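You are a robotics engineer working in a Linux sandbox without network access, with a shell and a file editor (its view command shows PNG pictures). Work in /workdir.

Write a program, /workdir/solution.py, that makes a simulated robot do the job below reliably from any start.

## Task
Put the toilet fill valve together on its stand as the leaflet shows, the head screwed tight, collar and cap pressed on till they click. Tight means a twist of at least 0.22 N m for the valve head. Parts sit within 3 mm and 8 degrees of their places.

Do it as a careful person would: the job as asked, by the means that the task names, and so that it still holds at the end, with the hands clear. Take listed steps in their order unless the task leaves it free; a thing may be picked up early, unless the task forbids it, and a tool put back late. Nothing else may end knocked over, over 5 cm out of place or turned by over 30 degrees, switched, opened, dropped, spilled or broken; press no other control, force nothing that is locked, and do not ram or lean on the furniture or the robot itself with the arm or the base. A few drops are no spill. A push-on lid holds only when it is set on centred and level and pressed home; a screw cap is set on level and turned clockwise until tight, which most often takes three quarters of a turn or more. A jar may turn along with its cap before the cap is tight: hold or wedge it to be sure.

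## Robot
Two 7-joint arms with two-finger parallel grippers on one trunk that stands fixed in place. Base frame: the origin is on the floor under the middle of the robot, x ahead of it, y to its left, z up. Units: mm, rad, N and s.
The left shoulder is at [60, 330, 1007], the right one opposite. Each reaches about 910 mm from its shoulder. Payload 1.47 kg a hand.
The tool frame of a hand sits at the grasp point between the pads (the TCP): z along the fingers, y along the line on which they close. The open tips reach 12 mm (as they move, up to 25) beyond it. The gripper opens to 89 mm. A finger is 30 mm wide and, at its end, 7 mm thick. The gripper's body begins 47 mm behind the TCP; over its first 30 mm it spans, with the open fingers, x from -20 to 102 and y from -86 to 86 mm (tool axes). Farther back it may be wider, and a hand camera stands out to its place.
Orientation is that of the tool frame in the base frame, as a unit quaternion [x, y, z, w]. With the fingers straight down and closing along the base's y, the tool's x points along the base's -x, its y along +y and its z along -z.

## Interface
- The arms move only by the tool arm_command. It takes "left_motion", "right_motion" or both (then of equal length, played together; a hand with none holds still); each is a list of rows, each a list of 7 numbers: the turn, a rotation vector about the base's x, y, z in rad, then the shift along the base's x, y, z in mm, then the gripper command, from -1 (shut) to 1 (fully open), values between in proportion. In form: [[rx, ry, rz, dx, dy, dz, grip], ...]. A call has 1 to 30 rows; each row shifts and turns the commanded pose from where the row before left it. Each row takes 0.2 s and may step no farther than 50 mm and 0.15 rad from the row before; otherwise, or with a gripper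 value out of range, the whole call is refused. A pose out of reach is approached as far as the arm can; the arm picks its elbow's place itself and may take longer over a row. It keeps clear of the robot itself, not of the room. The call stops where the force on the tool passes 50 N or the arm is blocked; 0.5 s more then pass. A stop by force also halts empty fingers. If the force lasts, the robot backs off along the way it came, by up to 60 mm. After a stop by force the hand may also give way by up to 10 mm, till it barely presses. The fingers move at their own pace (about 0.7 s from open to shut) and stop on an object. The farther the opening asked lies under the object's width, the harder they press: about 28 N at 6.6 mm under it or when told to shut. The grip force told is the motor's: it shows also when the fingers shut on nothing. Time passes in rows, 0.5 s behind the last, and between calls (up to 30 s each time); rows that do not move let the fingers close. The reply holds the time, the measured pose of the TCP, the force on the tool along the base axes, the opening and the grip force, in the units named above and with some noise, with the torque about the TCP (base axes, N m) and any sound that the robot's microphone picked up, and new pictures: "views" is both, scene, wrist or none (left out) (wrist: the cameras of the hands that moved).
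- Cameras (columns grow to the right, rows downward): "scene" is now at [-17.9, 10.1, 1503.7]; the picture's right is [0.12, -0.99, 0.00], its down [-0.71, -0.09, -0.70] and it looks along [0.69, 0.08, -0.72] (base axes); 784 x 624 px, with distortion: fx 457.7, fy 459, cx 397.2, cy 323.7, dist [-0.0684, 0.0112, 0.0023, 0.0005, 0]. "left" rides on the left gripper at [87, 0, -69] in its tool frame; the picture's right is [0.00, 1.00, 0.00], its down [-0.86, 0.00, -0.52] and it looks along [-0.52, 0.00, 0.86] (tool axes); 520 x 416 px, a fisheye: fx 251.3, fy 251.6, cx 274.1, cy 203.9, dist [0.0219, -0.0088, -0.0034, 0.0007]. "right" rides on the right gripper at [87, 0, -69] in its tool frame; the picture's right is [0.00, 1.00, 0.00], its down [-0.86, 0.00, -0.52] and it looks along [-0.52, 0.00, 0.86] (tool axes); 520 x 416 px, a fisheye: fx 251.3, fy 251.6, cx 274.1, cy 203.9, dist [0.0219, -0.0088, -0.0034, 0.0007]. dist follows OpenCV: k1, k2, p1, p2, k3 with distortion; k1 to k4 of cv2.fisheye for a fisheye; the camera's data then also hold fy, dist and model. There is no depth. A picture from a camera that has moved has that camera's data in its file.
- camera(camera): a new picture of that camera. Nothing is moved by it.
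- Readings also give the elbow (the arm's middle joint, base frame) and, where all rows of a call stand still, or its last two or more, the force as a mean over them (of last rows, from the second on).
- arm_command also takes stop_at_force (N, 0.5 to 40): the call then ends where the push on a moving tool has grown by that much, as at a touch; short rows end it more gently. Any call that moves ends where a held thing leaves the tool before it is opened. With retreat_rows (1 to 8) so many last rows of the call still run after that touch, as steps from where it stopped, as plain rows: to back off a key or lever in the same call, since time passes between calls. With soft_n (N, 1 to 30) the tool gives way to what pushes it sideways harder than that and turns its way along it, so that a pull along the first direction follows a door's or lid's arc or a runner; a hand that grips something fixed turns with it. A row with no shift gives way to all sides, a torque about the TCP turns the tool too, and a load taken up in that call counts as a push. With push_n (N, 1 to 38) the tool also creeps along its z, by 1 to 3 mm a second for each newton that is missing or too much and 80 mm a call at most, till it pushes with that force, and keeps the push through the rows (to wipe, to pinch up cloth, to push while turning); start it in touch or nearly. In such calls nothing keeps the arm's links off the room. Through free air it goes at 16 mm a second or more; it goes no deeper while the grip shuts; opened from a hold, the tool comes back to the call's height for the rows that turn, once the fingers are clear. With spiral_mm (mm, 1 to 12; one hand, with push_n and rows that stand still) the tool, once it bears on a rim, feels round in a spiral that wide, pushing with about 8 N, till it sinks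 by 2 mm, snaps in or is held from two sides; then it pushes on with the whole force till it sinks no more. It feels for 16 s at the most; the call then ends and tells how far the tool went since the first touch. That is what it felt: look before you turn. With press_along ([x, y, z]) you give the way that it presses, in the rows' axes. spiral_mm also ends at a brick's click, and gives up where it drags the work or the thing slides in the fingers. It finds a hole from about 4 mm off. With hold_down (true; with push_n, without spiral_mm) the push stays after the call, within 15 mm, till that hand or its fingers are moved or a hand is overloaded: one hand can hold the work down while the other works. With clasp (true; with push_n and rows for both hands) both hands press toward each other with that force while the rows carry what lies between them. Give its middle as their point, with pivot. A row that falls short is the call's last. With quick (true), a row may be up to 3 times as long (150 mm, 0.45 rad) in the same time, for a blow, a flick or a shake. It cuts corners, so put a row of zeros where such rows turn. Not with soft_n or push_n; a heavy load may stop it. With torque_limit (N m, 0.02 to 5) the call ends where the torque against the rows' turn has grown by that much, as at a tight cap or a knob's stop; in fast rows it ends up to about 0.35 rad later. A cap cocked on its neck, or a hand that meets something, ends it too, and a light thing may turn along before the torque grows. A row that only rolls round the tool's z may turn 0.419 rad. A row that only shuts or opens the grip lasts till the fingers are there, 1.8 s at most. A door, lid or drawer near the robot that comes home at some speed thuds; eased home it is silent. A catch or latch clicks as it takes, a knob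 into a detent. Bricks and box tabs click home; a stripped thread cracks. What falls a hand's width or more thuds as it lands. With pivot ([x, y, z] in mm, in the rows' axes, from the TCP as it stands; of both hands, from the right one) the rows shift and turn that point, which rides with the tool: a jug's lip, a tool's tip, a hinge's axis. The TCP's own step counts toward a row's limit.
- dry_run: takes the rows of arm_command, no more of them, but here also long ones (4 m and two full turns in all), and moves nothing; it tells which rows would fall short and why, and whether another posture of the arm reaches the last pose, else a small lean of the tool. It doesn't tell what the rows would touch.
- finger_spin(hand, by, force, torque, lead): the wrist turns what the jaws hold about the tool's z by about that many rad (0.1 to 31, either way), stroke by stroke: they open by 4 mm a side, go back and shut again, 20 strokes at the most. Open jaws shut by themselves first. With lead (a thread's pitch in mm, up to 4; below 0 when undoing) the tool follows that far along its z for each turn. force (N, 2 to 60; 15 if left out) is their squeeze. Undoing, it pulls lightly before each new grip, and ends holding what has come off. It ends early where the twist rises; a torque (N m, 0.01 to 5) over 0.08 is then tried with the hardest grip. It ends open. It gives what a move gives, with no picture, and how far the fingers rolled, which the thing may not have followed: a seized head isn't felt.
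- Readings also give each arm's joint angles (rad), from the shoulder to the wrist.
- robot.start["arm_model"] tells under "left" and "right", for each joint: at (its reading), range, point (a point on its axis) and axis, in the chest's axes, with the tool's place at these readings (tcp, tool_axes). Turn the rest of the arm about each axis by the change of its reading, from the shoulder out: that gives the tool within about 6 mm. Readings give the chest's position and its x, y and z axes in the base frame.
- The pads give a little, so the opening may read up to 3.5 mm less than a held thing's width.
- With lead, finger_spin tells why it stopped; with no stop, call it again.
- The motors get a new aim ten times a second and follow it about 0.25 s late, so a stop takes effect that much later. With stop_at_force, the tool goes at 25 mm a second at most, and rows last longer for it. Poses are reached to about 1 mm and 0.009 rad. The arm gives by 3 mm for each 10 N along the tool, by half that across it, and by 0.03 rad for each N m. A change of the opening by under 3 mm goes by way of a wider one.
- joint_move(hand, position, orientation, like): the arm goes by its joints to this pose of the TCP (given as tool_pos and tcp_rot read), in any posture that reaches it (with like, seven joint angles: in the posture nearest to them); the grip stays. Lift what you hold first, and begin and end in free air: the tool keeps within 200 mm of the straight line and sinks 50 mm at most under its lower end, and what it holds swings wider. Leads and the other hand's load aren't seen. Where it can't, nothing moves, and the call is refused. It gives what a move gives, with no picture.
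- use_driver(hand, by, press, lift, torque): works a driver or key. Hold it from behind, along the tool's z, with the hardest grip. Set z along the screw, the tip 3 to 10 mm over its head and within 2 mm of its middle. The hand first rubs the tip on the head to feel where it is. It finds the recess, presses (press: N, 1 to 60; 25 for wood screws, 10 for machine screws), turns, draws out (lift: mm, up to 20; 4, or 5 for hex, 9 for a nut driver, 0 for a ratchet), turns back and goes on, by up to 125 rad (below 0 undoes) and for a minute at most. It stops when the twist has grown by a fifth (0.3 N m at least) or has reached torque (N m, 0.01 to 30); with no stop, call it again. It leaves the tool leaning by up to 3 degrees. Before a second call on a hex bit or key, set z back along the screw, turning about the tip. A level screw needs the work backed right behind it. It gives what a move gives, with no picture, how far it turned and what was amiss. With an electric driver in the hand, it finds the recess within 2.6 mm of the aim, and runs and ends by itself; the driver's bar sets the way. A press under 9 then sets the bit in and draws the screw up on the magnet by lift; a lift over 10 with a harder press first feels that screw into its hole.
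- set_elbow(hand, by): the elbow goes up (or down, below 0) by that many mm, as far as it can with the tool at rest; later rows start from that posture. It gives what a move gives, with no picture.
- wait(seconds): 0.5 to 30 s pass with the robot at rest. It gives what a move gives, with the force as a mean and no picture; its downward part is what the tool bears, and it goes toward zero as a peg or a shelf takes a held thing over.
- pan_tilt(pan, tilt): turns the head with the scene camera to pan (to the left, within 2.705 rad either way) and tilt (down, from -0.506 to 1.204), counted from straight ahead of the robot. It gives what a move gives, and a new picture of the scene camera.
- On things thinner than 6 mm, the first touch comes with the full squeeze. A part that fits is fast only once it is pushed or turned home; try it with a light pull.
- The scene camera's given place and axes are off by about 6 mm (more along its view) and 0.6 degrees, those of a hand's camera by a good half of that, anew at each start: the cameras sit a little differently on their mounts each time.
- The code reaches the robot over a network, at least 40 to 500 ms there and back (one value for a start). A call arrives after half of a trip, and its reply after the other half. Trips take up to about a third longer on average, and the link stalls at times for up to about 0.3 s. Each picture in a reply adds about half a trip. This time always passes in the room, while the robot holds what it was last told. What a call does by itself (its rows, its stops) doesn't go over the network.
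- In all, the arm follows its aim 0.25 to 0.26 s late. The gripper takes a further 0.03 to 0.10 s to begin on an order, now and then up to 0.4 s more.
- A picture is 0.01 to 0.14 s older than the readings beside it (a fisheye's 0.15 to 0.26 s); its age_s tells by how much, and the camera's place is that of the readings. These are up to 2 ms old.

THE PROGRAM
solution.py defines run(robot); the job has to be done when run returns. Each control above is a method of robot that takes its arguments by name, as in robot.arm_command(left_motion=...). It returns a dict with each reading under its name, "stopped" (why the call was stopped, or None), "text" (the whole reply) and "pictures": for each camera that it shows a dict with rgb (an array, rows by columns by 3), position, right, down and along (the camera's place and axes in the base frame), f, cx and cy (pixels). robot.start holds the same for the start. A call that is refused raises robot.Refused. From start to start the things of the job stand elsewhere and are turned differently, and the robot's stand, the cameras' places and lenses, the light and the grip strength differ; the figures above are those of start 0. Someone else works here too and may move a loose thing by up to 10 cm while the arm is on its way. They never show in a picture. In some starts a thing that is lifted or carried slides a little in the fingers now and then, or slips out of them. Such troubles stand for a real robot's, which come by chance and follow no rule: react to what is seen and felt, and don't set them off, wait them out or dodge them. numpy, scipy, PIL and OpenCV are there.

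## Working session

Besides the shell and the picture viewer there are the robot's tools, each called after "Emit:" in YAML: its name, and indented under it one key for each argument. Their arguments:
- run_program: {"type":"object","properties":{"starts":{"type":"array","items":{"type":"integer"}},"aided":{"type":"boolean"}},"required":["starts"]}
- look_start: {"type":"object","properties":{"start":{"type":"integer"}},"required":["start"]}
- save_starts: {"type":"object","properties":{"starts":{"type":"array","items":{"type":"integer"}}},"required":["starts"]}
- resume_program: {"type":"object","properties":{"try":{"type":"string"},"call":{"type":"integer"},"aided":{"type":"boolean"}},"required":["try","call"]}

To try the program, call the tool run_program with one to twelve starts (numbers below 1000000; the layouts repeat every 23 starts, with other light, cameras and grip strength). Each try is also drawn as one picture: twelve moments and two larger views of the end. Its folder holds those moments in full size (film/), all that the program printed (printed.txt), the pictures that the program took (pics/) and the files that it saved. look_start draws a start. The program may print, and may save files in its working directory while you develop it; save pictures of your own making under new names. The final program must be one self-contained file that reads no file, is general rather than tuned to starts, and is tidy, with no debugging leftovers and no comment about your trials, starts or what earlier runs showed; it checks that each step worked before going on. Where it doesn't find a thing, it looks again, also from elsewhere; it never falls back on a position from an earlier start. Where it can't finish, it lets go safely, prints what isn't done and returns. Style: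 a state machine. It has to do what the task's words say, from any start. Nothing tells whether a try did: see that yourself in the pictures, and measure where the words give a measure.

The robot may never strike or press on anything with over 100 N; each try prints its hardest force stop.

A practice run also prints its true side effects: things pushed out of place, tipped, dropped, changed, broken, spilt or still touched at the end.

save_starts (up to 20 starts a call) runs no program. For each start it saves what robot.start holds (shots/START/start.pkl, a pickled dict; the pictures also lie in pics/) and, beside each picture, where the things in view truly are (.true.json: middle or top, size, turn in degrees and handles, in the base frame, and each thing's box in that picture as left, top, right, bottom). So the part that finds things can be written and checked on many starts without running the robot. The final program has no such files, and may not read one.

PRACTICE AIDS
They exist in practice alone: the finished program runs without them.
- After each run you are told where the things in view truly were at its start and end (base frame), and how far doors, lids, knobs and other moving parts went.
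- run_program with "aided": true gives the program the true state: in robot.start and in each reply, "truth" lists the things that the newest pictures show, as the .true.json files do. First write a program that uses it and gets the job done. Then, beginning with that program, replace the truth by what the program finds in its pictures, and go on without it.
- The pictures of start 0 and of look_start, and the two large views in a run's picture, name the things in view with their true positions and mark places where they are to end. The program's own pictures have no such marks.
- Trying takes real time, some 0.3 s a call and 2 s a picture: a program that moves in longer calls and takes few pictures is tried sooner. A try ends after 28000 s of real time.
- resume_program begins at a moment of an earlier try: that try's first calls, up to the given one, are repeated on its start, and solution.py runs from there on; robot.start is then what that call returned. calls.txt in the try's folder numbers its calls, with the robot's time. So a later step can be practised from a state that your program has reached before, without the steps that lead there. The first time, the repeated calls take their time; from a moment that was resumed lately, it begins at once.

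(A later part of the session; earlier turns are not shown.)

```bash
cd /workdir; cat src/g_job.py | head -420
```

```text
# ---------------------------------------------------------------- the job

PATIENCE = 70       # steps that one part may take
TWIST = 0.3         # N m that the valve head has to withstand: a margin over what counts as tight


def require(condition, trouble):
    if not condition:
        raise Trouble(trouble)


class Job:
    """The state machine: each state does one step, checks it, and returns the state that follows."""

    def __init__(self, robot):
        self.robot = robot
        self.arms = [Arm(robot, side) for side in ("left", "right")]
        self.world = World(robot.start["head pan, tilt"][0])
        self.planner = Planner(self.world, self.arms)
        self.arm = self.arms[0]         # the arm at work
        self.todo = list(PARTS)
        self.take = self.give = None    # the holds that take the part up and put it down
        self.spot = None                # where it is put down on its way, if it can't go straight to the stand
        self.sweep = 0.0                # half of a stroke that turns the head
        self.felt = None                # the height at which the part was let go on the stand
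        self.steps = 0                  # since the last part was done

    @property
    def part(self):
        return self.todo[0]

    def step(self, state):
        self.steps += 1
        if self.steps > PATIENCE or state == self.finish:
            return self.finish()
        try:
            return state()
        except (Trouble, self.robot.Refused) as trouble:
            print(f"Setback: {trouble}.")
            return self.recover

    # ------------------------------------------------------------ moves

    def free_move(self, stopped):
        require(not stopped, f"the {self.arm.side} arm was stopped: {stopped}")

    def travel(self, arm, place, rot):
        """Up, across by the joints, and carefully down to a pose."""
        start, end = self.planner.way(arm, place, rot)
        self.arm, arm.parked = arm, False
        if start[2] > arm.aim[2] + 1:
            self.free_move(arm.slide(start, step=15))
        try:
            self.free_move(arm.swing(end, rot))
        except self.robot.Refused:
            end = at_height(end, max(end[2], arm.aim[2], self.world.table + HIGH))
            self.free_move(arm.slide(at_height(arm.aim, end[2]), step=15))
            self.free_move(arm.slide(end, rot, step=20))
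        if end[2] > place[2] + 1:
            self.free_move(arm.slide(place, step=5, stop_at_force=6))

    def park(self, arm):
        if not arm.parked:
            self.travel(arm, *self.planner.parking(arm))
            arm.idle, arm.parked = arm.joints, True

    def go(self, arm, place, rot):
        self.park(self.planner.other(arm))
        self.travel(arm, place, rot)

    def unplaced(self):
        return [kind for kind in THINGS if kind not in self.world.stack]

    # ------------------------------------------------------------ finding things

    def begin(self):
        self.world.observe(View(self.robot.start["pictures"]["scene"]), THINGS, rough=True)
        for arm in self.arms:
            self.free_move(arm.swing(*self.planner.parking(arm)))
            arm.idle, arm.parked = arm.joints, True
        return self.search

    def search(self):
        """Looks over the table with the head's camera, then with each hand's from two places."""
        for arm in self.arms:
            self.park(arm)
        self.world.observe(View(self.robot.camera(camera="scene")["pictures"]["scene"]), self.unplaced(), rough=True)
        for arm in self.arms:
            arm.open_to(89)
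            for target in (self.planner.outermost(arm), self.world.middle()):
                self.go(arm, *self.planner.lookout(arm, target))
                self.world.observe(arm.look(), self.unplaced())
            if self.needs_calibration(arm):
                self.calibrate_hand(arm)
        require(self.world.where(STAND) is not None, "the stand is not to be seen")
        return self.review if self.world.where(self.part) is None else self.choose

    def needs_calibration(self, arm):
        wanted = not arm.calibrated and arm.calibrations < 4 and self.world.where(STAND) is not None
        return wanted and len(self.planner.stand_views(arm)) >= 3

    def calibrate_hand(self, arm):
        """Finds how a hand's camera sits on its mount, and the table's height, from views of the stand."""
        views, foot = [], self.world.where(STAND)
        arm.calibrations += 1
        for pose in self.planner.stand_views(arm):
            self.go(arm, *pose)
            views.append(arm.look())
            self.world.observe(views[-1], [STAND])
            if self.world.where(STAND) is None or apart(self.world.where(STAND), foot) > 25:
                return
        table_known = any(each.calibrated for each in self.arms)
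        mount, foot, misfit = calibrate(views, foot, self.world.stack_bodies, 1 if table_known else 20)
        if misfit < 0.7:
            arm.mount, arm.calibrated, self.world.table = mount, True, foot[2]
            self.world.note(STAND, foot)

    # ------------------------------------------------------------ taking a part up

    def plan(self):
        foot = self.world.where(self.part)
        takes, gives = self.planner.picks(self.part, foot), self.planner.fittings(self.part)
        direct = self.planner.pair(takes, gives)
        way = (*direct, None) if direct else self.planner.relay(self.part, takes, gives)
        require(way, f"the {self.part.name} is out of reach")
        self.take, self.give, self.spot = way

    def choose(self):
        if self.world.where(self.part) is None or self.world.where(STAND) is None:
            return self.search
        for arm in self.arms:
            if self.needs_calibration(arm):
                self.calibrate_hand(arm)
                return self.choose
        self.plan()
        return self.approach

    def approach(self):
        """Goes over the part and looks whether it and its neighbours are still where they were."""
        before, arm = self.take, self.take.arm
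        over = at_height(before.tcp(self.part, self.world.where(self.part)), self.world.table + before.top)
        self.go(arm, over, before.rot)
        arm.open_to(89)
        if self.part not in self.world.observe(arm.look(), self.unplaced()):
            self.world.doubt(self.part)
            return self.choose
        if self.world.where(STAND) is None:
            return self.search
        self.plan()
        same = self.take.arm is arm and self.take.tilt == before.tilt and abs(self.take.azimuth - before.azimuth) < 0.06
        if same and apart(over, self.take.tcp(self.part, self.world.where(self.part))) < 25:
            return self.grasp
        return self.approach

    def grasp(self):
        part, arm = self.part, self.arm
        foot = self.world.where(part)
        self.free_move(arm.slide(at_height(self.take.tcp(part, foot), arm.aim[2]), self.take.rot))
        arm.open_to(part.width + PLAY)
        self.free_move(arm.slide(self.take.tcp(part, foot) + UP * 38, step=5, stop_at_force=5))
        if part not in self.world.observe(arm.look(), [part]) or apart(foot, self.world.where(part)) > 8:
            return self.choose
        foot = self.world.where(part)
        self.close_on(self.take, foot)
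        self.world.vacated.append(foot)
        self.world.note(part, None)
        self.free_move(arm.slide(arm.aim + UP * 50, step=10))
        self.check_grip()
        return self.offer if self.spot is None else self.set_down

    def close_on(self, hold, foot):
        """Lowers the open fingers round the part, which stands upright with its foot at a place, and shuts them."""
        arm, place = self.arm, hold.tcp(self.part, foot)
        self.free_move(arm.slide(at_height(place, arm.aim[2])))
        if arm.slide(place + UP, step=4, stop_at_force=4):
            require(arm.place[2] < place[2] + 3, f"a finger met something beside the {self.part.name}")
            place = at_height(place, arm.place[2] + 1)
        arm.trim(place, (1.5, 1.5, 0.9))
        arm.open_to(0)
        self.check_grip()
        across = arm.rot[:, 1]
        arm.carry(Body(self.part.shape, foot - across * ((foot - arm.place) @ across)))

    def gripping(self):
        return abs(self.arm.width - self.part.width) < 4

    def check_grip(self):
        require(self.gripping(), f"the {self.part.name} is not in the fingers as it should be")

    def let_go(self):
        """Takes the load off the hand and opens the fingers."""
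        arm = self.arm
        arm.relax()
        arm.open_to(max(self.part.width, arm.width) + PLAY)
        arm.load = None

    def put_aside(self):
        """Chooses a free spot for a part that is held badly."""
        self.give, self.spot = self.planner.aside(self.part, self.arm, self.give.tilt)
        return self.set_down

    def set_down(self):
        """Puts the part on a free spot of the table, to be taken up anew."""
        arm, part = self.arm, self.part
        place = self.give.tcp(part, self.spot)
        self.go(arm, place + UP * 90, self.give.rot)
        self.check_grip()
        self.world.observe(arm.look(), [kind for kind in self.unplaced() if kind is not part], [arm.carried()])
        if self.planner.room_at(part, self.spot) < 12:
            return self.put_aside
        arm.slide(place + UP * 15, step=5, stop_at_force=4)
        arm.slide(place - UP * 8, step=2, stop_at_force=4)
        self.check_grip()
        self.world.note(part, arm.carried().foot)
        self.let_go()
        self.free_move(arm.slide(arm.aim + UP * 60, step=10))
        return self.choose

    # ------------------------------------------------------------ putting it on the stand

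    def offer(self):
        """Brings the part before the stand and measures both in one picture, till two pictures agree."""
        arm, world = self.arm, self.world
        self.go(arm, self.planner.viewpoint(self.give, self.part), self.give.rot)
        for _ in range(3):
            view, stand = arm.look(), world.where(STAND)
            self.check_grip()
            body, support = fit_held(view, arm.carried(), arm.rot[:, 1])
            require(support > 0.4, f"the {self.part.name} has moved in the fingers")
            foot, support = locate(view, world.stack_bodies(stand), [body], 8)
            if support < 0.45:
                return self.follow_stand(view, body)
            world.note(STAND, foot)
            if apart(foot, stand) < 1.2:
                break
        arm.carry(body)
        return self.insert

    def follow_stand(self, view, held):
        require(STAND in self.world.observe(view, [STAND], [held]), "the stand is not where it was")
        give = self.planner.fittings(self.part).get((self.arm, self.give.tilt))
        require(give, "the stand has been moved out of reach")
        self.give = give
        return self.offer

    def tcp_for(self, height):
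        """The place of the tool that has the held part on the stand's axis, its foot at a height."""
        return self.world.where(STAND) + UP * height - self.arm.rot @ self.arm.load.foot

    def foot_height(self):
        return self.arm.carried().foot[2] - self.world.table

    def insert(self):
        """Feels the part onto the stack."""
        arm, part = self.arm, self.part
        self.free_move(arm.slide(at_height(self.tcp_for(0), arm.aim[2]), step=15))
        over = self.tcp_for(part.entry + 3.5)
        self.free_move(arm.slide(arm.aim + over - arm.place, step=5, stop_at_force=5))
        arm.trim(over, (0.6, 0.6, 1.5))
        arm.slide(arm.aim - UP * 9, step=1.5, stop_at_force=4)
        self.check_grip()
        if self.foot_height() > part.entry - 3:
            self.feel_round()
        return self.lower

    def feel_round(self):
        """Slides the part lightly over the rim in a spiral till it sinks in."""
        arm = self.arm
        middle = arm.aim - UP * 4
        spiral = [middle + heading(angle) * 0.19 * angle for angle in np.sqrt(np.arange(1, 61) * 9.5)]
        for first in range(0, len(spiral), 4):
            arm.play([np.r_[0, 0, 0, shift] for shift in np.diff([arm.aim, *spiral[first:first + 4]], axis=0)])
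            self.check_grip()
            if self.foot_height() < self.part.entry - 3:
                arm.slide(at_height(arm.place, arm.aim[2]))
                return
        raise Trouble(f"the {self.part.name} does not go on")

    def lower(self):
        """Lowers the part till it rests."""
        arm, part = self.arm, self.part
        if self.foot_height() > part.rest + 15:
            arm.slide(arm.aim - UP * (self.foot_height() - part.rest - 6), step=5, stop_at_force=8)
        arm.slide(arm.aim - UP * (self.foot_height() - part.rest + 7), step=1.5, stop_at_force=4)
        self.check_grip()
        return self.press if part.fixing == "click" else self.release

    def press(self):
        """Presses the held part home till it clicks."""
        arm = self.arm
        for force in (8, 15, 21, 28):
            if not self.clicked():
                arm.bear_down(force)
        return self.release

    def clicked(self):
        return any(sound in arm.heard for arm in self.arms for sound in ("snap", "click"))

    def release(self):
        arm = self.arm
        self.felt = self.foot_height()
        self.let_go()
        viewpoint = self.planner.viewpoint(self.give, self.part)
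        self.free_move(arm.slide(at_height(arm.aim, viewpoint[2] + 10), step=10))
        self.free_move(arm.slide(viewpoint))
        return self.inspect

    def inspect(self):
        """Looks whether the part sits where it belongs."""
        part, world = self.part, self.world
        world.stack.pop(part, None)
        view, height = self.arm.look(), None
        if self.felt is not None and abs(self.felt - part.rest) < 2.5:
            height = world.height_on_stand(view, part, part.rest - 1, part.rest + 1)
        if height is None:
            height = world.height_on_stand(view, part, part.seat, part.entry + 3)
        if height is None:
            world.observe(view, self.unplaced())
            return self.choose
        world.stack[part] = height
        world.note(part, None)
        if height > part.rest + 2.5 or (part.fixing == "click" and not self.clicked()):
            return self.regrip
        return self.grip_head if part.fixing == "screw" else self.next_part

    def next_part(self):
        part = self.todo.pop(0)
        self.world.stack[part], self.steps = part.seat, 0
        for arm in self.arms:
            arm.heard = ""
        return self.choose if self.todo else self.finish

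    # ------------------------------------------------------------ screwing the head on

    def grip_head(self):
        """Brings the open fingers over the head, turned as far back as they go."""
        hold, self.sweep = self.planner.stroke()
        self.give = Hold(hold.arm, hold.tilt, hold.azimuth + self.sweep)
        foot = self.world.where(STAND) + UP * self.world.stack[HEAD]
        self.go(hold.arm, hold.tcp(HEAD, foot) + UP * LIFT, hold.rot)
        self.arm.open_to(HEAD.width + PLAY)
        self.free_move(self.arm.slide(self.arm.aim, self.give.rot))
        return self.screw

    def screw(self):
        """One clockwise stroke, bearing down so that the stand does not turn along."""
        arm, world = self.arm, self.world
        height = world.height_on_stand(arm.look(), HEAD, max(HEAD.seat, world.stack[HEAD] - 3), world.stack[HEAD] + 1.5)
        require(height is not None, "the valve head is not where it was")
        world.stack[HEAD] = height
        self.close_on(self.give, world.where(STAND) + UP * height)
        arm.slide(arm.aim - UP * 7, step=4)
        stiff = arm.twist(2 * self.sweep, 0.101, torque_limit=0.18)
        if stiff and height > HEAD.seat + 3:
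            arm.slide(arm.aim, self.give.rot)
            raise Trouble("the valve head jams")
        tight = stiff and self.tighten()
        self.let_go()
        self.free_move(arm.slide(arm.aim + UP * LIFT, step=15))
        if tight:
            return self.next_part
        self.free_move(arm.slide(arm.aim, self.give.rot))
        return self.screw

    def tighten(self):
        """Twists on slowly, with a push that neither the stand nor the fingers slip at; tells whether it held."""
        arm = self.arm
        for push in (9, 12, 6):
            arm.bear_down(push)
            arm.rest()
            if arm.twist(0.1, 0.01, torque_limit=TWIST - min(arm.torque[2], 0)):
                arm.bear_down(push)
                arm.twist(0.08, 0.005, torque_limit=1.4 * TWIST)
                return True
        return False

    # ------------------------------------------------------------ setbacks

    def threaded(self):
        """Whether the held part is on the stand rather than above or beside it."""
        stand = self.world.where(STAND)
        return stand is not None and apart(self.arm.carried().foot, stand) < 12 and self.foot_height() < self.part.entry - 3

    def recover(self):
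        """Frees the hand, keeping hold of a part that would fall."""
        arm = self.arm
        arm.rest()
        arm.settle()
        if arm.load is not None and arm.width > 4 and not self.threaded():
            arm.slide(arm.aim + UP * 20, step=10)
            return self.put_aside
        if arm.grip == -1:
            self.let_go()
        if arm.aim[2] < self.world.table + HIGH - 40:
            arm.slide(at_height(arm.aim, self.world.table + HIGH - 30), step=10)
        return self.review if self.world.where(self.part) is None else self.choose

    def review(self):
        """Goes to look at the stand."""
        if self.world.where(STAND) is None:
            return self.search
        self.give, self.felt = self.planner.fitting(self.part), None
        self.go(self.give.arm, self.planner.viewpoint(self.give, self.part), self.give.rot)
        self.arm.open_to(89)
        self.world.observe(self.arm.look(), [STAND])
        return self.search if self.world.where(STAND) is None else self.inspect

    def regrip(self):
        """Takes hold again of a part that is on the stand but not home."""
        part, world = self.part, self.world
        height = part.rest if world.stack[part] < part.rest + 4 else world.stack[part]
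        foot, self.give = world.where(STAND) + UP * height, self.planner.fitting(part)
        self.go(self.give.arm, at_height(self.give.tcp(part, foot), world.table + self.give.top), self.give.rot)
        self.arm.open_to(part.width + PLAY)
        self.close_on(self.give, foot)
        del world.stack[part]
        if self.threaded():
            return self.lower
```

```bash
cd /workdir; cat src/g_job.py | tail -n +421; cat pose1.py; cat devrun.py
```

```text
        self.free_move(self.arm.slide(self.arm.aim + UP * 20, step=5))
        return self.offer

    # ------------------------------------------------------------ the end

    def finish(self):
        """Puts down what is still held, takes the hands away and tells how far the job got."""
        if self.arm.load is not None:
            self.attempt(self.let_go if self.threaded() else lambda: self.put_aside()())
        for arm in self.arms:
            self.attempt(self.park, arm)
        if self.todo:
            print("Not done: " + ", ".join(part.name for part in self.todo) + ".")
        else:
            print("The fill valve is put together.")

    def attempt(self, action, *arguments):
        try:
            action(*arguments)
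        except (Trouble, self.robot.Refused) as trouble:
            print(f"Setback: {trouble}.")


def run(robot):
    job = Job(robot)
    state = job.begin
    while state:
        state = job.step(state)
from crops import *
import time
PI=np.pi
SH={
 WASHER:Shape([(12.5, 0), (22, 0), (22, 6.5), (16.5, 14), (12.5, 14)],[(21.8, 0), (21.8, 6.5), (12.5, 14), (12.5, 0)]),
 COLLAR:Shape([(12.3, 0), (19.5, 0), (19.5, 16), (12.3, 16)], [(19.5, 16), (12.3, 16),(19.5,0),(12,0)]),
 CUP:CUP.shape,
 FILTER:Shape([(0, 0), (6.3, 0), (6.3, 20), (10.2, 20), (10.2, 29), (0, 29)], [(10.2, 28.7), (10, 20),(6,0)]),
 HEAD:Shape([(0,18),(12.3,18),(12.3, 0), (22, 0), (22, 20), (23.5, 23), (18.5, 28), (18.8, 34), (15, 34), (15, 28), (0, 28)],[(23.5, 23), (18.8, 33.7), (15, 33.7), (22, 0), (2.9, 28.3),(12.3,0)]),
 SEAL:Shape([(0, 0), (14, 0), (14, 2.5), (6, 2.5), (6, 17), (0, 17)], [(13.9, 2), (5.6, 16),(13.9,0)]),
 CAP:Shape([(0,22),(20.3,22),(20.3, 0), (23.7, 0), (23.7, 24.5), (14, 27), (0, 28)], [(23.6, 24.5), (23.8, 0),(20.3,0)])}
LEAN={WASHER:1.57,COLLAR:1.57,CUP:1.57,FILTER:1.38,HEAD:1.5,SEAL:2.11,CAP:1.57}
WAIST={WASHER:4,COLLAR:8,CUP:25,FILTER:24.5,HEAD:16,SEAL:1.5,CAP:12}
PAINT={FILTER:Shape([(0,20),(10.2,20),(10.2,29),(0,29)],[])}
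def resting(k,place,lean,yaw):
    rot=turn(UP*yaw)@turn([0,lean,0]); b=Body(SH[k],place-rot[:,2]*WAIST[k],rot); b.foot=b.foot+UP*(place[2]-b.lowest()); return b
def overlap(col,k,b):
    view=col.view; mid=b.world(UP*WAIST[k]); size=np.hypot(b.shape.radius,b.shape.height/2)+8
    way=unit(mid-view.place); a=unit(np.cross(way,view.axes[1])); g=np.linspace(-size,size,36)*(1+size/np.linalg.norm(mid-view.place))
    P=box(g,g,[size])@np.array([a,np.cross(way,a),way])+mid
    px=view.project(P); like=pick_pixels(col.likeness[k],px); ins=Body(PAINT.get(k,b.shape),b.foot,b.rot).hides(P,view.place)*pick_pixels(view.free,px)
    return np.minimum(like,ins).sum()/(np.maximum(like,ins).sum()+1)
def edges(view,b):
    p,n=b.outline(view)
    if len(p)<12: return -1
    px=view.project(b.world(p)); e,w=nearest_edges(view,px,n,1.5)
    close=np.exp(-0.5*np.sum((e-px)**2,1)/0.6**2); ds=np.hypot(p[:,0],p[:,1])/b.shape.radius/60
    return np.sum((w*close-0.3)*ds)
def teeth(view,b):
    a=np.linspace(0,2*np.pi,128,endpoint=False); ring=np.c_[np.cos(a),np.sin(a),0*a]; r=SH and b.shape.rims[:,0].min()
    z=b.shape.height if b.rot[2,2]>0 else 0
    I=np.array([pick_pixels(view.image,view.project(b.world(ring*rr+UP*z))).mean(1) for rr in (r-0.7,r,r+0.7)]).mean(0)
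    F=np.abs(np.fft.rfft(I))/64; return F[16],np.sqrt(np.mean(F[[12,13,14,18,19,20]]**2))
def classify(col,k,place):
    view=col.view; hyp=[]
    for lean,yaw in [(0,0),(PI,0)]+[(LEAN[k],y) for y in np.arange(16)*PI/8]:
        p=place+best_shift(view,[resting(k,place,lean,yaw)],(),12); b=resting(k,p,lean,yaw)
        hyp.append((edges(view,b)+overlap(col,k,b),p,lean,yaw))
    out=[]
    for s,p,lean,yaw in hyp[:2]+sorted(hyp[2:],key=lambda h:-h[0])[:4]:
        v,sup=fit_outlines(lambda v:[(view,[resting(k,p+[*v[:2],0],lean,yaw+v[2])])],[4,4,0.25]); p=p+[*v[:2],0]; b=resting(k,p,lean,yaw+v[2])
        out.append((edges(view,b),overlap(col,k,b),p,lean,yaw+v[2],b))
    return out
if __name__=='__main__':
    names=sys.argv[1].split(',')
    for run,r,k,t in items(sys.argv[2:]):
        if k.name.split()[-1] not in names: continue
        job,arm,view=opened(r); d=np.linalg.norm(view.place-t['centre'])
        if d>340 or (t['tilt']==0 and d>250): continue
        col=job.world.colours(view); c=at_height(t['centre'],job.world.table); t0=time.time()
        sp=[(round(s,2),int(apart(f,c))) for s,f in col.spots(k,job.world.middle(),560)]
        place=min([f for s,f in col.spots(k,job.world.middle(),560)]+[c+[30,0,0]],key=lambda f:apart(f,c))
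        o=classify(col,k,place); side=max(o[2:],key=lambda h:h[0]+h[1]); best=max(o,key=lambda h:h[0]+h[1])
        ok=abs(np.degrees(best[3])-t['tilt'])<15
        print(run[4:],r['n'],k.name.split()[-1],'tilt',t['tilt'],f'd={d:.0f} obl={np.degrees(np.arccos(unit(view.place-c)[2])):.0f}','ok ' if ok else 'BAD',' '.join(f'{h[0]:5.2f}+{h[1]:.2f}' for h in (o[0],o[1],side)),f'yaw={side[4]%(2*PI):.2f} err={apart(best[5].world(UP*k.shape.height/2),c):.1f}',sp[:2],np.round(teeth(view,o[0][5]),1) if k in(COLLAR,CUP) else '',f'{time.time()-t0:.1f}s')
"""development wrapper: logs, saves views and job states; not part of the final program"""
import sys,pickle,io,time,zlib,os,traceback
sys.path.insert(0,'/workdir')
import valve
from valve import *
np.set_printoptions(precision=2,suppress=True,linewidth=220)
KINDS={k.name:k for k in THINGS}; SHAPES={k.name:k.shape for k in THINGS}
TN={'stand':'valve stand'}
class Spy:
    def __init__(s,robot):
        s.r=robot; s.start=robot.start; s.Refused=robot.Refused; s.n=0; s.truth={}; s.fresh={}; s.t=0; s.verbose=True; s.side=None
        s.see(robot.start)
    def see(s,rep):
        if rep.get('truth') is not None and rep.get('pictures'):
            s.fresh={t['name']:t for t in rep['truth']}
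            for n,t in s.fresh.items():
                o=s.truth.get(n)
                if o and np.linalg.norm(np.subtract(o['centre'],t['centre'])[:2])>4 and t['centre'][2]<790 or o and n=='valve stand' and apart(o['centre'],t['centre'])>4: print('      [truth] moved',n,o['centre'],'->',t['centre'],'tilt',t['tilt'])
            s.truth.update(s.fresh)
    def __getattr__(s,name):
        f=getattr(s.r,name)
        def g(**kw):
            s.n+=1
            try: rep=f(**kw)
            except s.Refused as e: print('   REFUSED',name,e); raise
            s.t=rep.get('time',s.t); s.see(rep); s.last=rep
            side=kw.get('hand') or ('left' if 'left_motion' in kw else 'right' if 'right_motion' in kw else None)
            side=s.side=side or getattr(s,'side',None)
            heard=[l for l in rep['text'].split('\n') if l.startswith('heard')]
            if side and side+'_tool_pos' in rep and (s.verbose or rep['stopped'] or heard):
                rows=np.array(kw.get(side+'_motion',[[0]*7]))
                opt={k:v for k,v in kw.items() if k in('stop_at_force','torque_limit','views')}
                print(f"    #{s.n} {s.t:.0f} {side[0]} {name[:1]} d={rows[:,3:6].sum(0).round(1)} r={rows[:,2].sum():.2f} p={rep[side+'_tool_pos']} F={rep.get(side+'_mean force',rep[side+'_force'])} Tz={rep[side+'_wrist_torque'][2]} w={rep[side+'_grip_width']}",*opt.values(),*heard,('STOP '+rep['stopped'][:70]) if rep['stopped'] else '', rep[side+'_joint angles'] if name[0]=='j' else '')
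            return rep
        return g
class P(pickle.Pickler):
    def persistent_id(s,o):
        if isinstance(o,Kind): return ('k',o.name)
        if isinstance(o,Shape): return ('s',[n for n,x in SHAPES.items() if x is o][0])
        if isinstance(o,Spy): return ('r',)
        if isinstance(o,dict) and 'pictures' in o: return ('d',{k:v for k,v in o.items() if k not in('pictures','truth','arm_model')})
class U(pickle.Unpickler):
    spy=None
    def persistent_load(s,i): return KINDS[i[1]] if i[0]=='k' else SHAPES[i[1]] if i[0]=='s' else i[1] if i[0]=='d' else s.spy
def dumps(o): b=io.BytesIO(); P(b).dump(o); return b.getvalue()
def loads(b,spy=None): u=U(io.BytesIO(b)); u.spy=spy; return u.load()
def err(spy,kind,foot,rot=None):
    t=spy.fresh.get(TN.get(kind.name,kind.name))
    if t is None or foot is None: return ''
    c=foot+(np.eye(3) if rot is None else rot)[:,2]*kind.shape.height/2
    return f"err={(c-t['centre']).round(1)} tilt={t['tilt']}"
def instrument(spy,job,log):
    look=Arm.look
    def look2(arm):
        v=look(arm); pic=dict(spy.last['pictures'][arm.side]); pic['rgb']=cv2.imencode('.png',pic['rgb'])[1]
        log['views'].append(dict(n=spy.n,state=log['now'],pic=pic,side=arm.side,job=dumps(job),truth=spy.fresh)); return v
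    Arm.look=look2
    obs=World.observe
    def obs2(w,view,kinds,*a,**k):
        r=obs(w,view,kinds,*a,**k)
        def d(kk):
            b=w.best(kk); t=spy.truth.get(TN.get(kk.name,kk.name))
            if b is None: return f"{kk.name.split()[-1]}:-"
            return f"{kk.name.split()[-1]}{'*' if kk in r else ''}:{b.evidence:.1f}/"+(f"{apart(b.foot,t['centre']):.0f}" if t else f"{b.foot[0]:.0f},{b.foot[1]:.0f}")
        print('   observe',' '.join(d(kk) for kk in kinds)); return r
    World.observe=obs2
    def wrap(owner,name,fmt):
        if not hasattr(owner,name): return
        f=getattr(owner,name)
        def g(*a,**k):
            r=f(*a,**k); print('  ',name,fmt(r,*a)); return r
        setattr(owner,name,g)
    wrap(valve,'calibrate',lambda r,*a:f"{len(a[0])} views mount={(r[0]*[57.3,57.3,57.3,1,1,1]).round(2)} foot={r[1]} misfit={r[2]:.2f} "+err(spy,STAND,r[1]))
    wrap(valve,'fit_held',lambda r,v,b,*a:f"shift={r[0].foot-b.foot} lean={np.degrees(np.arccos(min(1,r[0].rot[2,2]))):.1f} support={r[1]:.2f} "+err(spy,job.part,r[0].foot,r[0].rot))
    wrap(World,'height_on_stand',lambda r,w,v,k,*a:f"{k.name} {r} stand "+err(spy,STAND,w.where(STAND))+f" true={spy.fresh.get(k.name)}")
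    wrap(Job,'plan',lambda r,j:f"{j.part.name} {j.take.arm.side} tilt={j.take.tilt} az={j.take.azimuth:.2f}->{j.give.azimuth:.2f} cost={j.take.cost:.1f}+{j.give.cost:.1f} spot={j.spot}")
    wrap(Planner,'stroke',lambda r,p:f"{r[0].arm.side} tilt={r[0].tilt} sweep={r[1]:.1f}")
    loc=valve.locate
    def loc2(view,bodies,others,reach):
        r=loc(view,bodies,others,reach)
        if sys._getframe(1).f_code.co_name not in('sightings',): print(f"   locate shift={r[0]-bodies[0].foot} support={r[1]:.2f}",err(spy,STAND,r[0]))
        return r
    valve.locate=loc2
def drive(robot,resume=None,verbose=True,until=None,state=None,script=None):
    import importlib
    spy=Spy(robot); spy.verbose=verbose; log=dict(views=[],states={},now='')
    if resume:
        old=pickle.load(open(f'/workdir/runs/{resume[0]}/log.pkl','rb')); name,blob=old['states'][resume[1]]
        job=loads(blob,spy); spy.n=resume[1]; st=getattr(job,state or name)
    else: job=Job(spy); st=job.begin
    instrument(spy,job,log); t0=time.time()
    real=sys.stdout; sys.stdout=open('log.txt','w')
    try:
        if script: spy.state=st; script(job,spy); st=None
        while st:
            log['now']=st.__name__; log['states'][spy.n]=log['states'].get(spy.n) or (st.__name__,dumps(job))
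            print(f"== {st.__name__} [{job.todo[0].name if job.todo else ''}] call {spy.n} t={spy.t:.0f} real={time.time()-t0:.0f} cpu={time.process_time():.0f}")
            if until and until(job,st.__name__): break
            st=job.step(st) if hasattr(job,'step') else st()
    except Exception: traceback.print_exc(file=sys.stdout)
    finally:
        pickle.dump(log,open('log.pkl','wb')); sys.stdout.close(); sys.stdout=real
        L=open('log.txt').read().split('\n')
        from collections import Counter
        print(dict(Counter(l[:60] for l in L if l.startswith(('Setback','Trace','Not done','The fill')))))
```

View /workdir/start0/pics/000_scene.png

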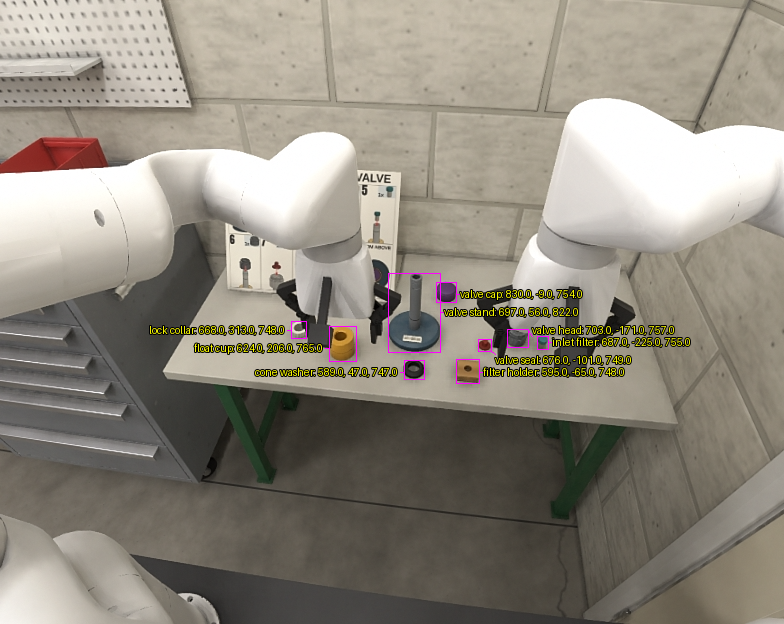

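```bash
cd /workdir; cat fake.py; cat crops.py; cat brief.sh calls.sh; cat exp_drop.py; ls runs
```

```text
"""kinematic stand-in with truth for perception: finds dead ends of planner and state machine"""
from dev import *
import valve,io,contextlib,collections
class Refused(Exception): pass
class Fake:
    Refused=Refused
    def __init__(s,layout,seed,moves,drops):
        s.rng=np.random.default_rng(seed); st=pickle.load(open(f'shots/{layout}/start.pkl','rb')); s.start=st
        T=layouts.layout(layout); s.T=T
        s.foot={k:at_height(T['valve stand' if k is STAND else k.name]['centre'],740) for k in THINGS}
        s.rot45=layout in(14,19); s.on={}; s.held=None; s.turned=0; s.heard=''; s.moves=moves; s.drops=drops; s.notes=[]; s.n=0
        s.a={}
        for side in('left','right'):
            c=Chain(st,side); q=np.array(st[side+'_joint angles']); p,R,_,_=c.forward(q[None])
            s.a[side]=dict(c=c,q=q,aim=p[0],R=R[0],p=p[0],w=88.6,F=0)
        s.start={**st,**s.reply(),'pictures':{'scene':'scene'}}; s.worst=(99,''); s.elbow=1e9
    def room(s,p): return p@turn(UP*-np.pi/4) if s.rot45 else p
    def reply(s,stopped=None):
        r=dict(stopped=stopped,text=s.heard); s.heard=''
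        for side,a in s.a.items():
            r.update({side+'_tool_pos':a['p'],side+'_tcp_rot':Rotation.from_matrix(a['R']).as_quat(),side+'_joint angles':a['q'],side+'_grip_width':a['w'],side+'_force':UP*a['F'],side+'_wrist_torque':np.zeros(3)})
        return r
    def free_place(s,k,near,dist):
        for _ in range(200):
            p=near+heading(s.rng.uniform(0,7))*s.rng.uniform(dist/2,dist); r=s.room(p)
            if 525+k.shape.radius<r[0]<850 and -400<r[1]<380 and not(r[0]>790-k.shape.radius and abs(r[1]-s.room(np.array(s.T.get('leaflet',{'centre':[0,900,0]})['centre']))[1])<200) and all(apart(p,f)>k.shape.radius+o.shape.radius+25 for o,f in s.foot.items() if o is not k and o not in s.on): return at_height(p,740)
    def place(s,k): return s.foot[STAND]+UP*s.on[k] if k in s.on else s.foot[k]
    def check(s,side,qs,what):
        a=s.a[side]; tcp,tool,j,_=a['c'].forward(qs); s.elbow=min(s.elbow,s.room(j[:,3])[:,1].min())
        pts=(hand_points(a['w'])@tool.transpose(0,2,1)+tcp[:,None]).reshape(-1,3)
        for k in THINGS:
            if s.held and s.held[0] is k: continue
            f=s.place(k)
            for r,lo,hi in ([(58,0,20),(12,0,165)] if k is STAND else [(6,0,17)] if k is SEAL else [(k.shape.radius,0,k.shape.height)]):
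                g=np.maximum(apart(pts,f)-r,np.maximum(pts[:,2]-f[2]-hi,f[2]+lo-pts[:,2])).min()
                if g<-2.5 and g<s.worst[0]: s.worst=(round(g,1),f'{what} {k.name} in {s.state}')
    def joint_move(s,hand,position,orientation,like):
        a=s.a[hand]; s.n+=1; R=Rotation.from_quat(orientation).as_matrix(); q=np.array(like)
        p,t,_,_=a['c'].forward(q[None])
        if np.linalg.norm(p[0]-position)>3: raise Refused('unreachable')
        s.check(hand,np.linspace(a['q'],q,12),'swing'); a.update(q=q,aim=np.array(position),p=np.array(position),R=R)
        if s.held and s.held[1]==hand:
            s.foot[s.held[0]]=a['p']+R@s.held[2]
            if s.rng.random()<s.drops:
                k=s.held[0]; p=s.free_place(k,s.foot[k],70)
                if p is not None: s.foot[k]=p; s.held=None; a['w']=0; s.notes.append('drop '+k.name.split()[-1])
        if s.rng.random()<s.moves:
            ks=[k for k in PARTS if k not in s.on and not(s.held and s.held[0] is k)]; k=STAND if s.rng.random()<0.5 or not ks else ks[0]
            p=s.free_place(k,s.foot[k],100)
            if p is not None and min(apart(p,x['p']) if x['p'][2]<990 else 999 for x in s.a.values())>(150 if k is STAND else 0): s.foot[k]=p; s.notes.append('move '+k.name.split()[-1])
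        return s.reply()
    def wait(s,seconds): s.n+=1; return s.reply()
    def camera(s,camera): s.n+=1; return dict(pictures={camera:camera})
    def arm_command(s,stop_at_force=None,torque_limit=None,**kw):
        (name,rows),=kw.items(); side=name.split('_')[0]; a=s.a[side]; s.n+=1; stopped=None; poses=[]
        for row in np.array(rows):
            a['aim']=a['aim']+row[3:6]; a['R']=turn(row[:3])@a['R']; a['p']=a['aim'].copy(); a['F']=0
            if s.held and s.held[1]==side:
                k=s.held[0]; f=a['p']+a['R']@s.held[2]; over=apart(f,s.foot[STAND])<6
                floor=740+(s.on.get(k,k.rest) if over else 0)
                if f[2]<floor:
                    a['F']=(floor-f[2])*1.1; a['p'][2]+=floor-f[2]
                    if over and k.fixing=='click' and a['F']>12 and s.on.get(k)!=k.seat: s.heard='heard: snap'; s.on[k]=k.seat
                    if stop_at_force and a['F']>stop_at_force: stopped='force'
                s.foot[k]=a['p']+a['R']@s.held[2]
                if k is HEAD and k in s.on:
                    s.turned=min(19,s.turned-row[2]); s.on[k]=158-6*s.turned/19
                    if torque_limit and s.turned>=19: stopped='torque'
            poses.append((a['p'],a['R']))
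            if stopped: a['aim']=a['p'].copy(); a['F']=0; break
        poses=poses[::-3][::-1]; q,easy=a['c'].inverse(*zip(*poses)); p=a['c'].forward(q)[0]
        if np.linalg.norm(p[-1]-a['p'])>3: s.notes.append('SHORT '+s.state); stopped='short'; a['aim']=p[-1].copy(); a['p']=p[-1].copy()
        s.check(side,q,'slide'); a['q']=q[-1]; w=(rows[-1][6]+1)*44.5
        if s.held and s.held[1]==side:
            k=s.held[0]
            if w>k.width:
                s.held=None; a['w']=w; a['F']=0
                if apart(s.foot[k],s.foot[STAND])<6: s.on.setdefault(k,k.rest)
                else: s.foot[k][2]=740
        else:
            a['w']=w
            for k in PARTS[::-1]:
                if w<1 and np.linalg.norm(s.place(k)+UP*grasp_offset(k,0.85)[1]-a['p'])<16: s.held=(k,side,(s.place(k)-a['p'])@a['R']); a['w']=k.width; break
        return s.reply(stopped)
R=None
class FView:
    def __init__(s,pic,mount=None,arm=None): s.arm=arm
    def sees(s,p):
        if s.arm is None: return True
        d=(p-s.arm.place)@s.arm.rot-[87,0,-69]; c=unit(d)@[-0.52,0,0.86]; down=unit(d)@[-0.86,0,-0.52]
        return c>np.cos(0.85) and down<0.6 and np.linalg.norm(d)<520
valve.View=FView
def observe(w,view,kinds,held=(),rough=False):
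    out=[]
    for k in kinds:
        there=k not in R.on and not(R.held and R.held[0] is k)
        if there and view.sees(R.foot[k]): w.note(k,R.foot[k].copy()); out.append(k)
        elif w.where(k) is not None and view.sees(w.where(k)): w.note(k,None)
    return out
World.observe=observe
World.height_on_stand=lambda w,v,k,lo,hi: float(np.clip(R.on[k],lo,hi)) if k in R.on and lo-2<R.on[k]<hi+2 and apart(w.where(STAND),R.foot[STAND])<6 else None
valve.locate=lambda v,b,o,reach:(R.foot[STAND].copy(),0.9) if apart(b[0].foot,R.foot[STAND])<reach else (b[0].foot,0.1)
valve.fit_held=lambda v,b,*a:(b,0.9)
valve.calibrate=lambda v,f,b,t:(np.zeros(6),R.foot[STAND].copy(),0.2)
def trial(args,verbose=False):
    global R
    R=Fake(*args); job=Job(R); st=job.begin; out=io.StringIO(); n=0
    with contextlib.redirect_stdout(sys.stdout if verbose else out):
        while st:
            R.state=st.__name__; n+=1
            if verbose: print(R.state,job.todo[0].name if job.todo else '',job.arm.side,job.arm.aim,job.world.where(STAND),R.notes[-1:])
            st=job.step(st)
    c=collections.Counter(l[9:60] for l in out.getvalue().split('\n') if l.startswith('Set'))
    return f"{args[:2]} {'ok  ' if not job.todo else 'FAIL '+job.todo[0].name} steps={n} calls={R.n} elbow={R.elbow:.0f} {R.worst if R.worst[0]<0 else ''} {dict(collections.Counter(R.notes)) or ''} {dict(c) or ''}",job
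def one(a): return trial(a)[0]
if __name__=='__main__':
    import multiprocessing as mp
    seed,moves,drops=int(sys.argv[1]),float(sys.argv[2]),float(sys.argv[3])
    if len(sys.argv)>4: print(trial((int(sys.argv[4]),seed*100+int(sys.argv[4]),moves,drops),True)[0])
    else:
        with mp.Pool(2) as p:
            for r in p.imap(one,[(l,seed*100+l,moves,drops) for l in range(23)]): print(r,flush=True)
from views import *
def items(runs):
    for run in runs:
        for r in load(run):
            job=devrun.loads(r['job'])
            if not job.todo: continue
            t=r['truth'].get(job.part.name)
            if t is None or t['centre'][2]<700 or t['centre'][2]>790: continue
            yield run,r,job.part,t
def crop(view,c,R=45,size=250):
    p=view.project(np.array(c,float)[None])[0]; r=R*250/np.linalg.norm(view.place-c); s=size/2/r
    im=cv2.warpAffine(view.image,np.array([[s,0,size/2-s*p[0]],[0,s,size/2-s*p[1]]]),(size,size),flags=cv2.INTER_CUBIC)
    return np.clip((np.clip(im,0,255)/255.)**0.7*255,0,255).astype(np.uint8)
if __name__=='__main__':
    names=sys.argv[1].split(','); ims=[]; cnt={}
    for run,r,k,t in items(sys.argv[2:]):
        if k.name.split()[-1] not in names: continue
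        job,arm,view=opened(r); d=np.linalg.norm(view.place-t['centre'])
        key=(run,k.name,t['tilt'])
        if d>240 or cnt.get(key,0)>=(2 if t['tilt'] else 1): continue
        cnt[key]=cnt.get(key,0)+1
        im=crop(view,t['centre'],k.shape.radius+18); cv2.putText(im,f"{run[4:]} {r['n']} t{t['tilt']} d{d:.0f}",(3,14),0,0.45,(255,255,0),1); ims.append(im)
    sheet(ims,cols=5)
# brief.sh RUN [width]: states and notes, no moves
d=$(ls -d /workdir/runs/$1 | tail -1); f=$d/log.txt; [ -f $f ] || f=$d/printed.txt
grep -v '^    #' $f | sed 's/ real=.*//; s/true={.name.: .[a-z ]*., .centre.: /true=/; s/, .size.*tilt.:/ tilt/; s/, .foot_top_z.*//' | cut -c1-${2:-150}
# calls.sh RUN from to: all lines between two calls
d=$(ls -d /workdir/runs/$1 | tail -1); f=$d/log.txt; [ -f $f ] || f=$d/printed.txt
awk -v a=$2 -v b=$3 '/^    #/{n=substr($1,2)+0} n>=a&&n<=b' $f | sed 's/STOP stopped in row/STOP/; s/(.* hand): the force on the tool changed.*//; s/ r=0.00//; s/ r=-0.00//; s/ real=.*//; s/true={.name.: .[a-z ]*., .centre.: /true=/; s/, .size.*tilt.:/ tilt/; s/, .foot_top_z.*//; s/  */ /g' | cut -c1-${4:-150}
import sys; sys.path.insert(0,'/workdir')
import devrun,valve
from valve import *
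def script(job,spy):
    W,P=job.world,job.planner
    st=spy.state
    while st.__name__!='choose': st=job.step(st)
    rng=np.random.default_rng(int(abs(spy.start['left_tool_pos'][0])*10))
    def truth(k):
        spy.camera(camera='scene'); return spy.truth[k.name]
    def take(k):
        job.todo=[k]; job.steps=0; st=job.choose
        while st.__name__ in('choose','approach','grasp'): st=job.step(st)
        return st.__name__ in('offer','set_down')
    for i,k in enumerate(PARTS):
      for mode in ('flat',rng.choice(['side','flip'])):
        try:
            if not take(k): print('RESULT could not take',k.name); break
            arm=job.arm; hold=job.take; foot=W.vacated[-1]
            spots=P.free_spots(k,W.middle()*0+[680,0,740]); hold=None
            for spot in spots[:60]:
                hold=P.holds(k,spot,arm,[job.take.tilt],[k],200).get(job.take.tilt)
                if hold and P.room_at(k,spot)>45: break
            p=hold.tcp(k,spot)
            job.go(arm,p+UP*(185 if mode=='flat' else 150),hold.rot)
            if mode=='side':
                job.go(arm,at_height(spot,W.table+75),attitude(hold.azimuth+rng.uniform(-.6,.6),hold.tilt-1.57))
            if mode=='flip':
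                R=attitude(hold.azimuth,1.4)@turn([0,0,2.9]); job.go(arm,at_height(spot,W.table+135),R)
            at=arm.carried().world(UP*k.shape.height/2)
            arm.open_to(89); arm.load=None; spy.wait(seconds=2); arm.slide(at_height(arm.aim,W.table+230))
            job.go(arm,*P.lookout(arm,spot)); arm.look(); t=spy.truth[k.name]; c=np.array(t['centre'])
            print('RESULT',k.name,mode,'from',at,'moved',apart(at,c).round(),t['centre'],'tilt',t['tilt'],'yaw',t['yaw'])
            if c[2]<700: break
            f=at_height(c,W.table); W.note(k,f)
            if t['tilt']<5: continue
            for a in job.arms:
                hs=P.holds(k,f,a,[1.1,0.6,0.0],[k],200)
                for h in hs.values():
                    for z in (200,90):
                        job.go(a,at_height(h.tcp(k,f),W.table+z),h.rot); a.open_to(89); a.look()
                if hs: break
            break
        except (Trouble,spy.Refused) as e:
            print('RESULT trouble',k.name,e); job.arm.open_to(89); job.arm.load=None; break
002_start1
004_start3
005_start3
006_start2
007_start2
008_start2
009_start2
010_start2
011_start2
012_start2
013_start2
014_start2
015_start0
016_start0
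017_start0
018_start0
019_start0
020_start0
021_start0
022_start0
023_start0
024_start0
025_start0
026_start1
026_start14
026_start3
026_start6
027_start1
028_start10
028_start12
028_start14
028_start6
029_start10
030_start10
031_start10
032_start10
033_start0
033_start2
033_start20
033_start8
```

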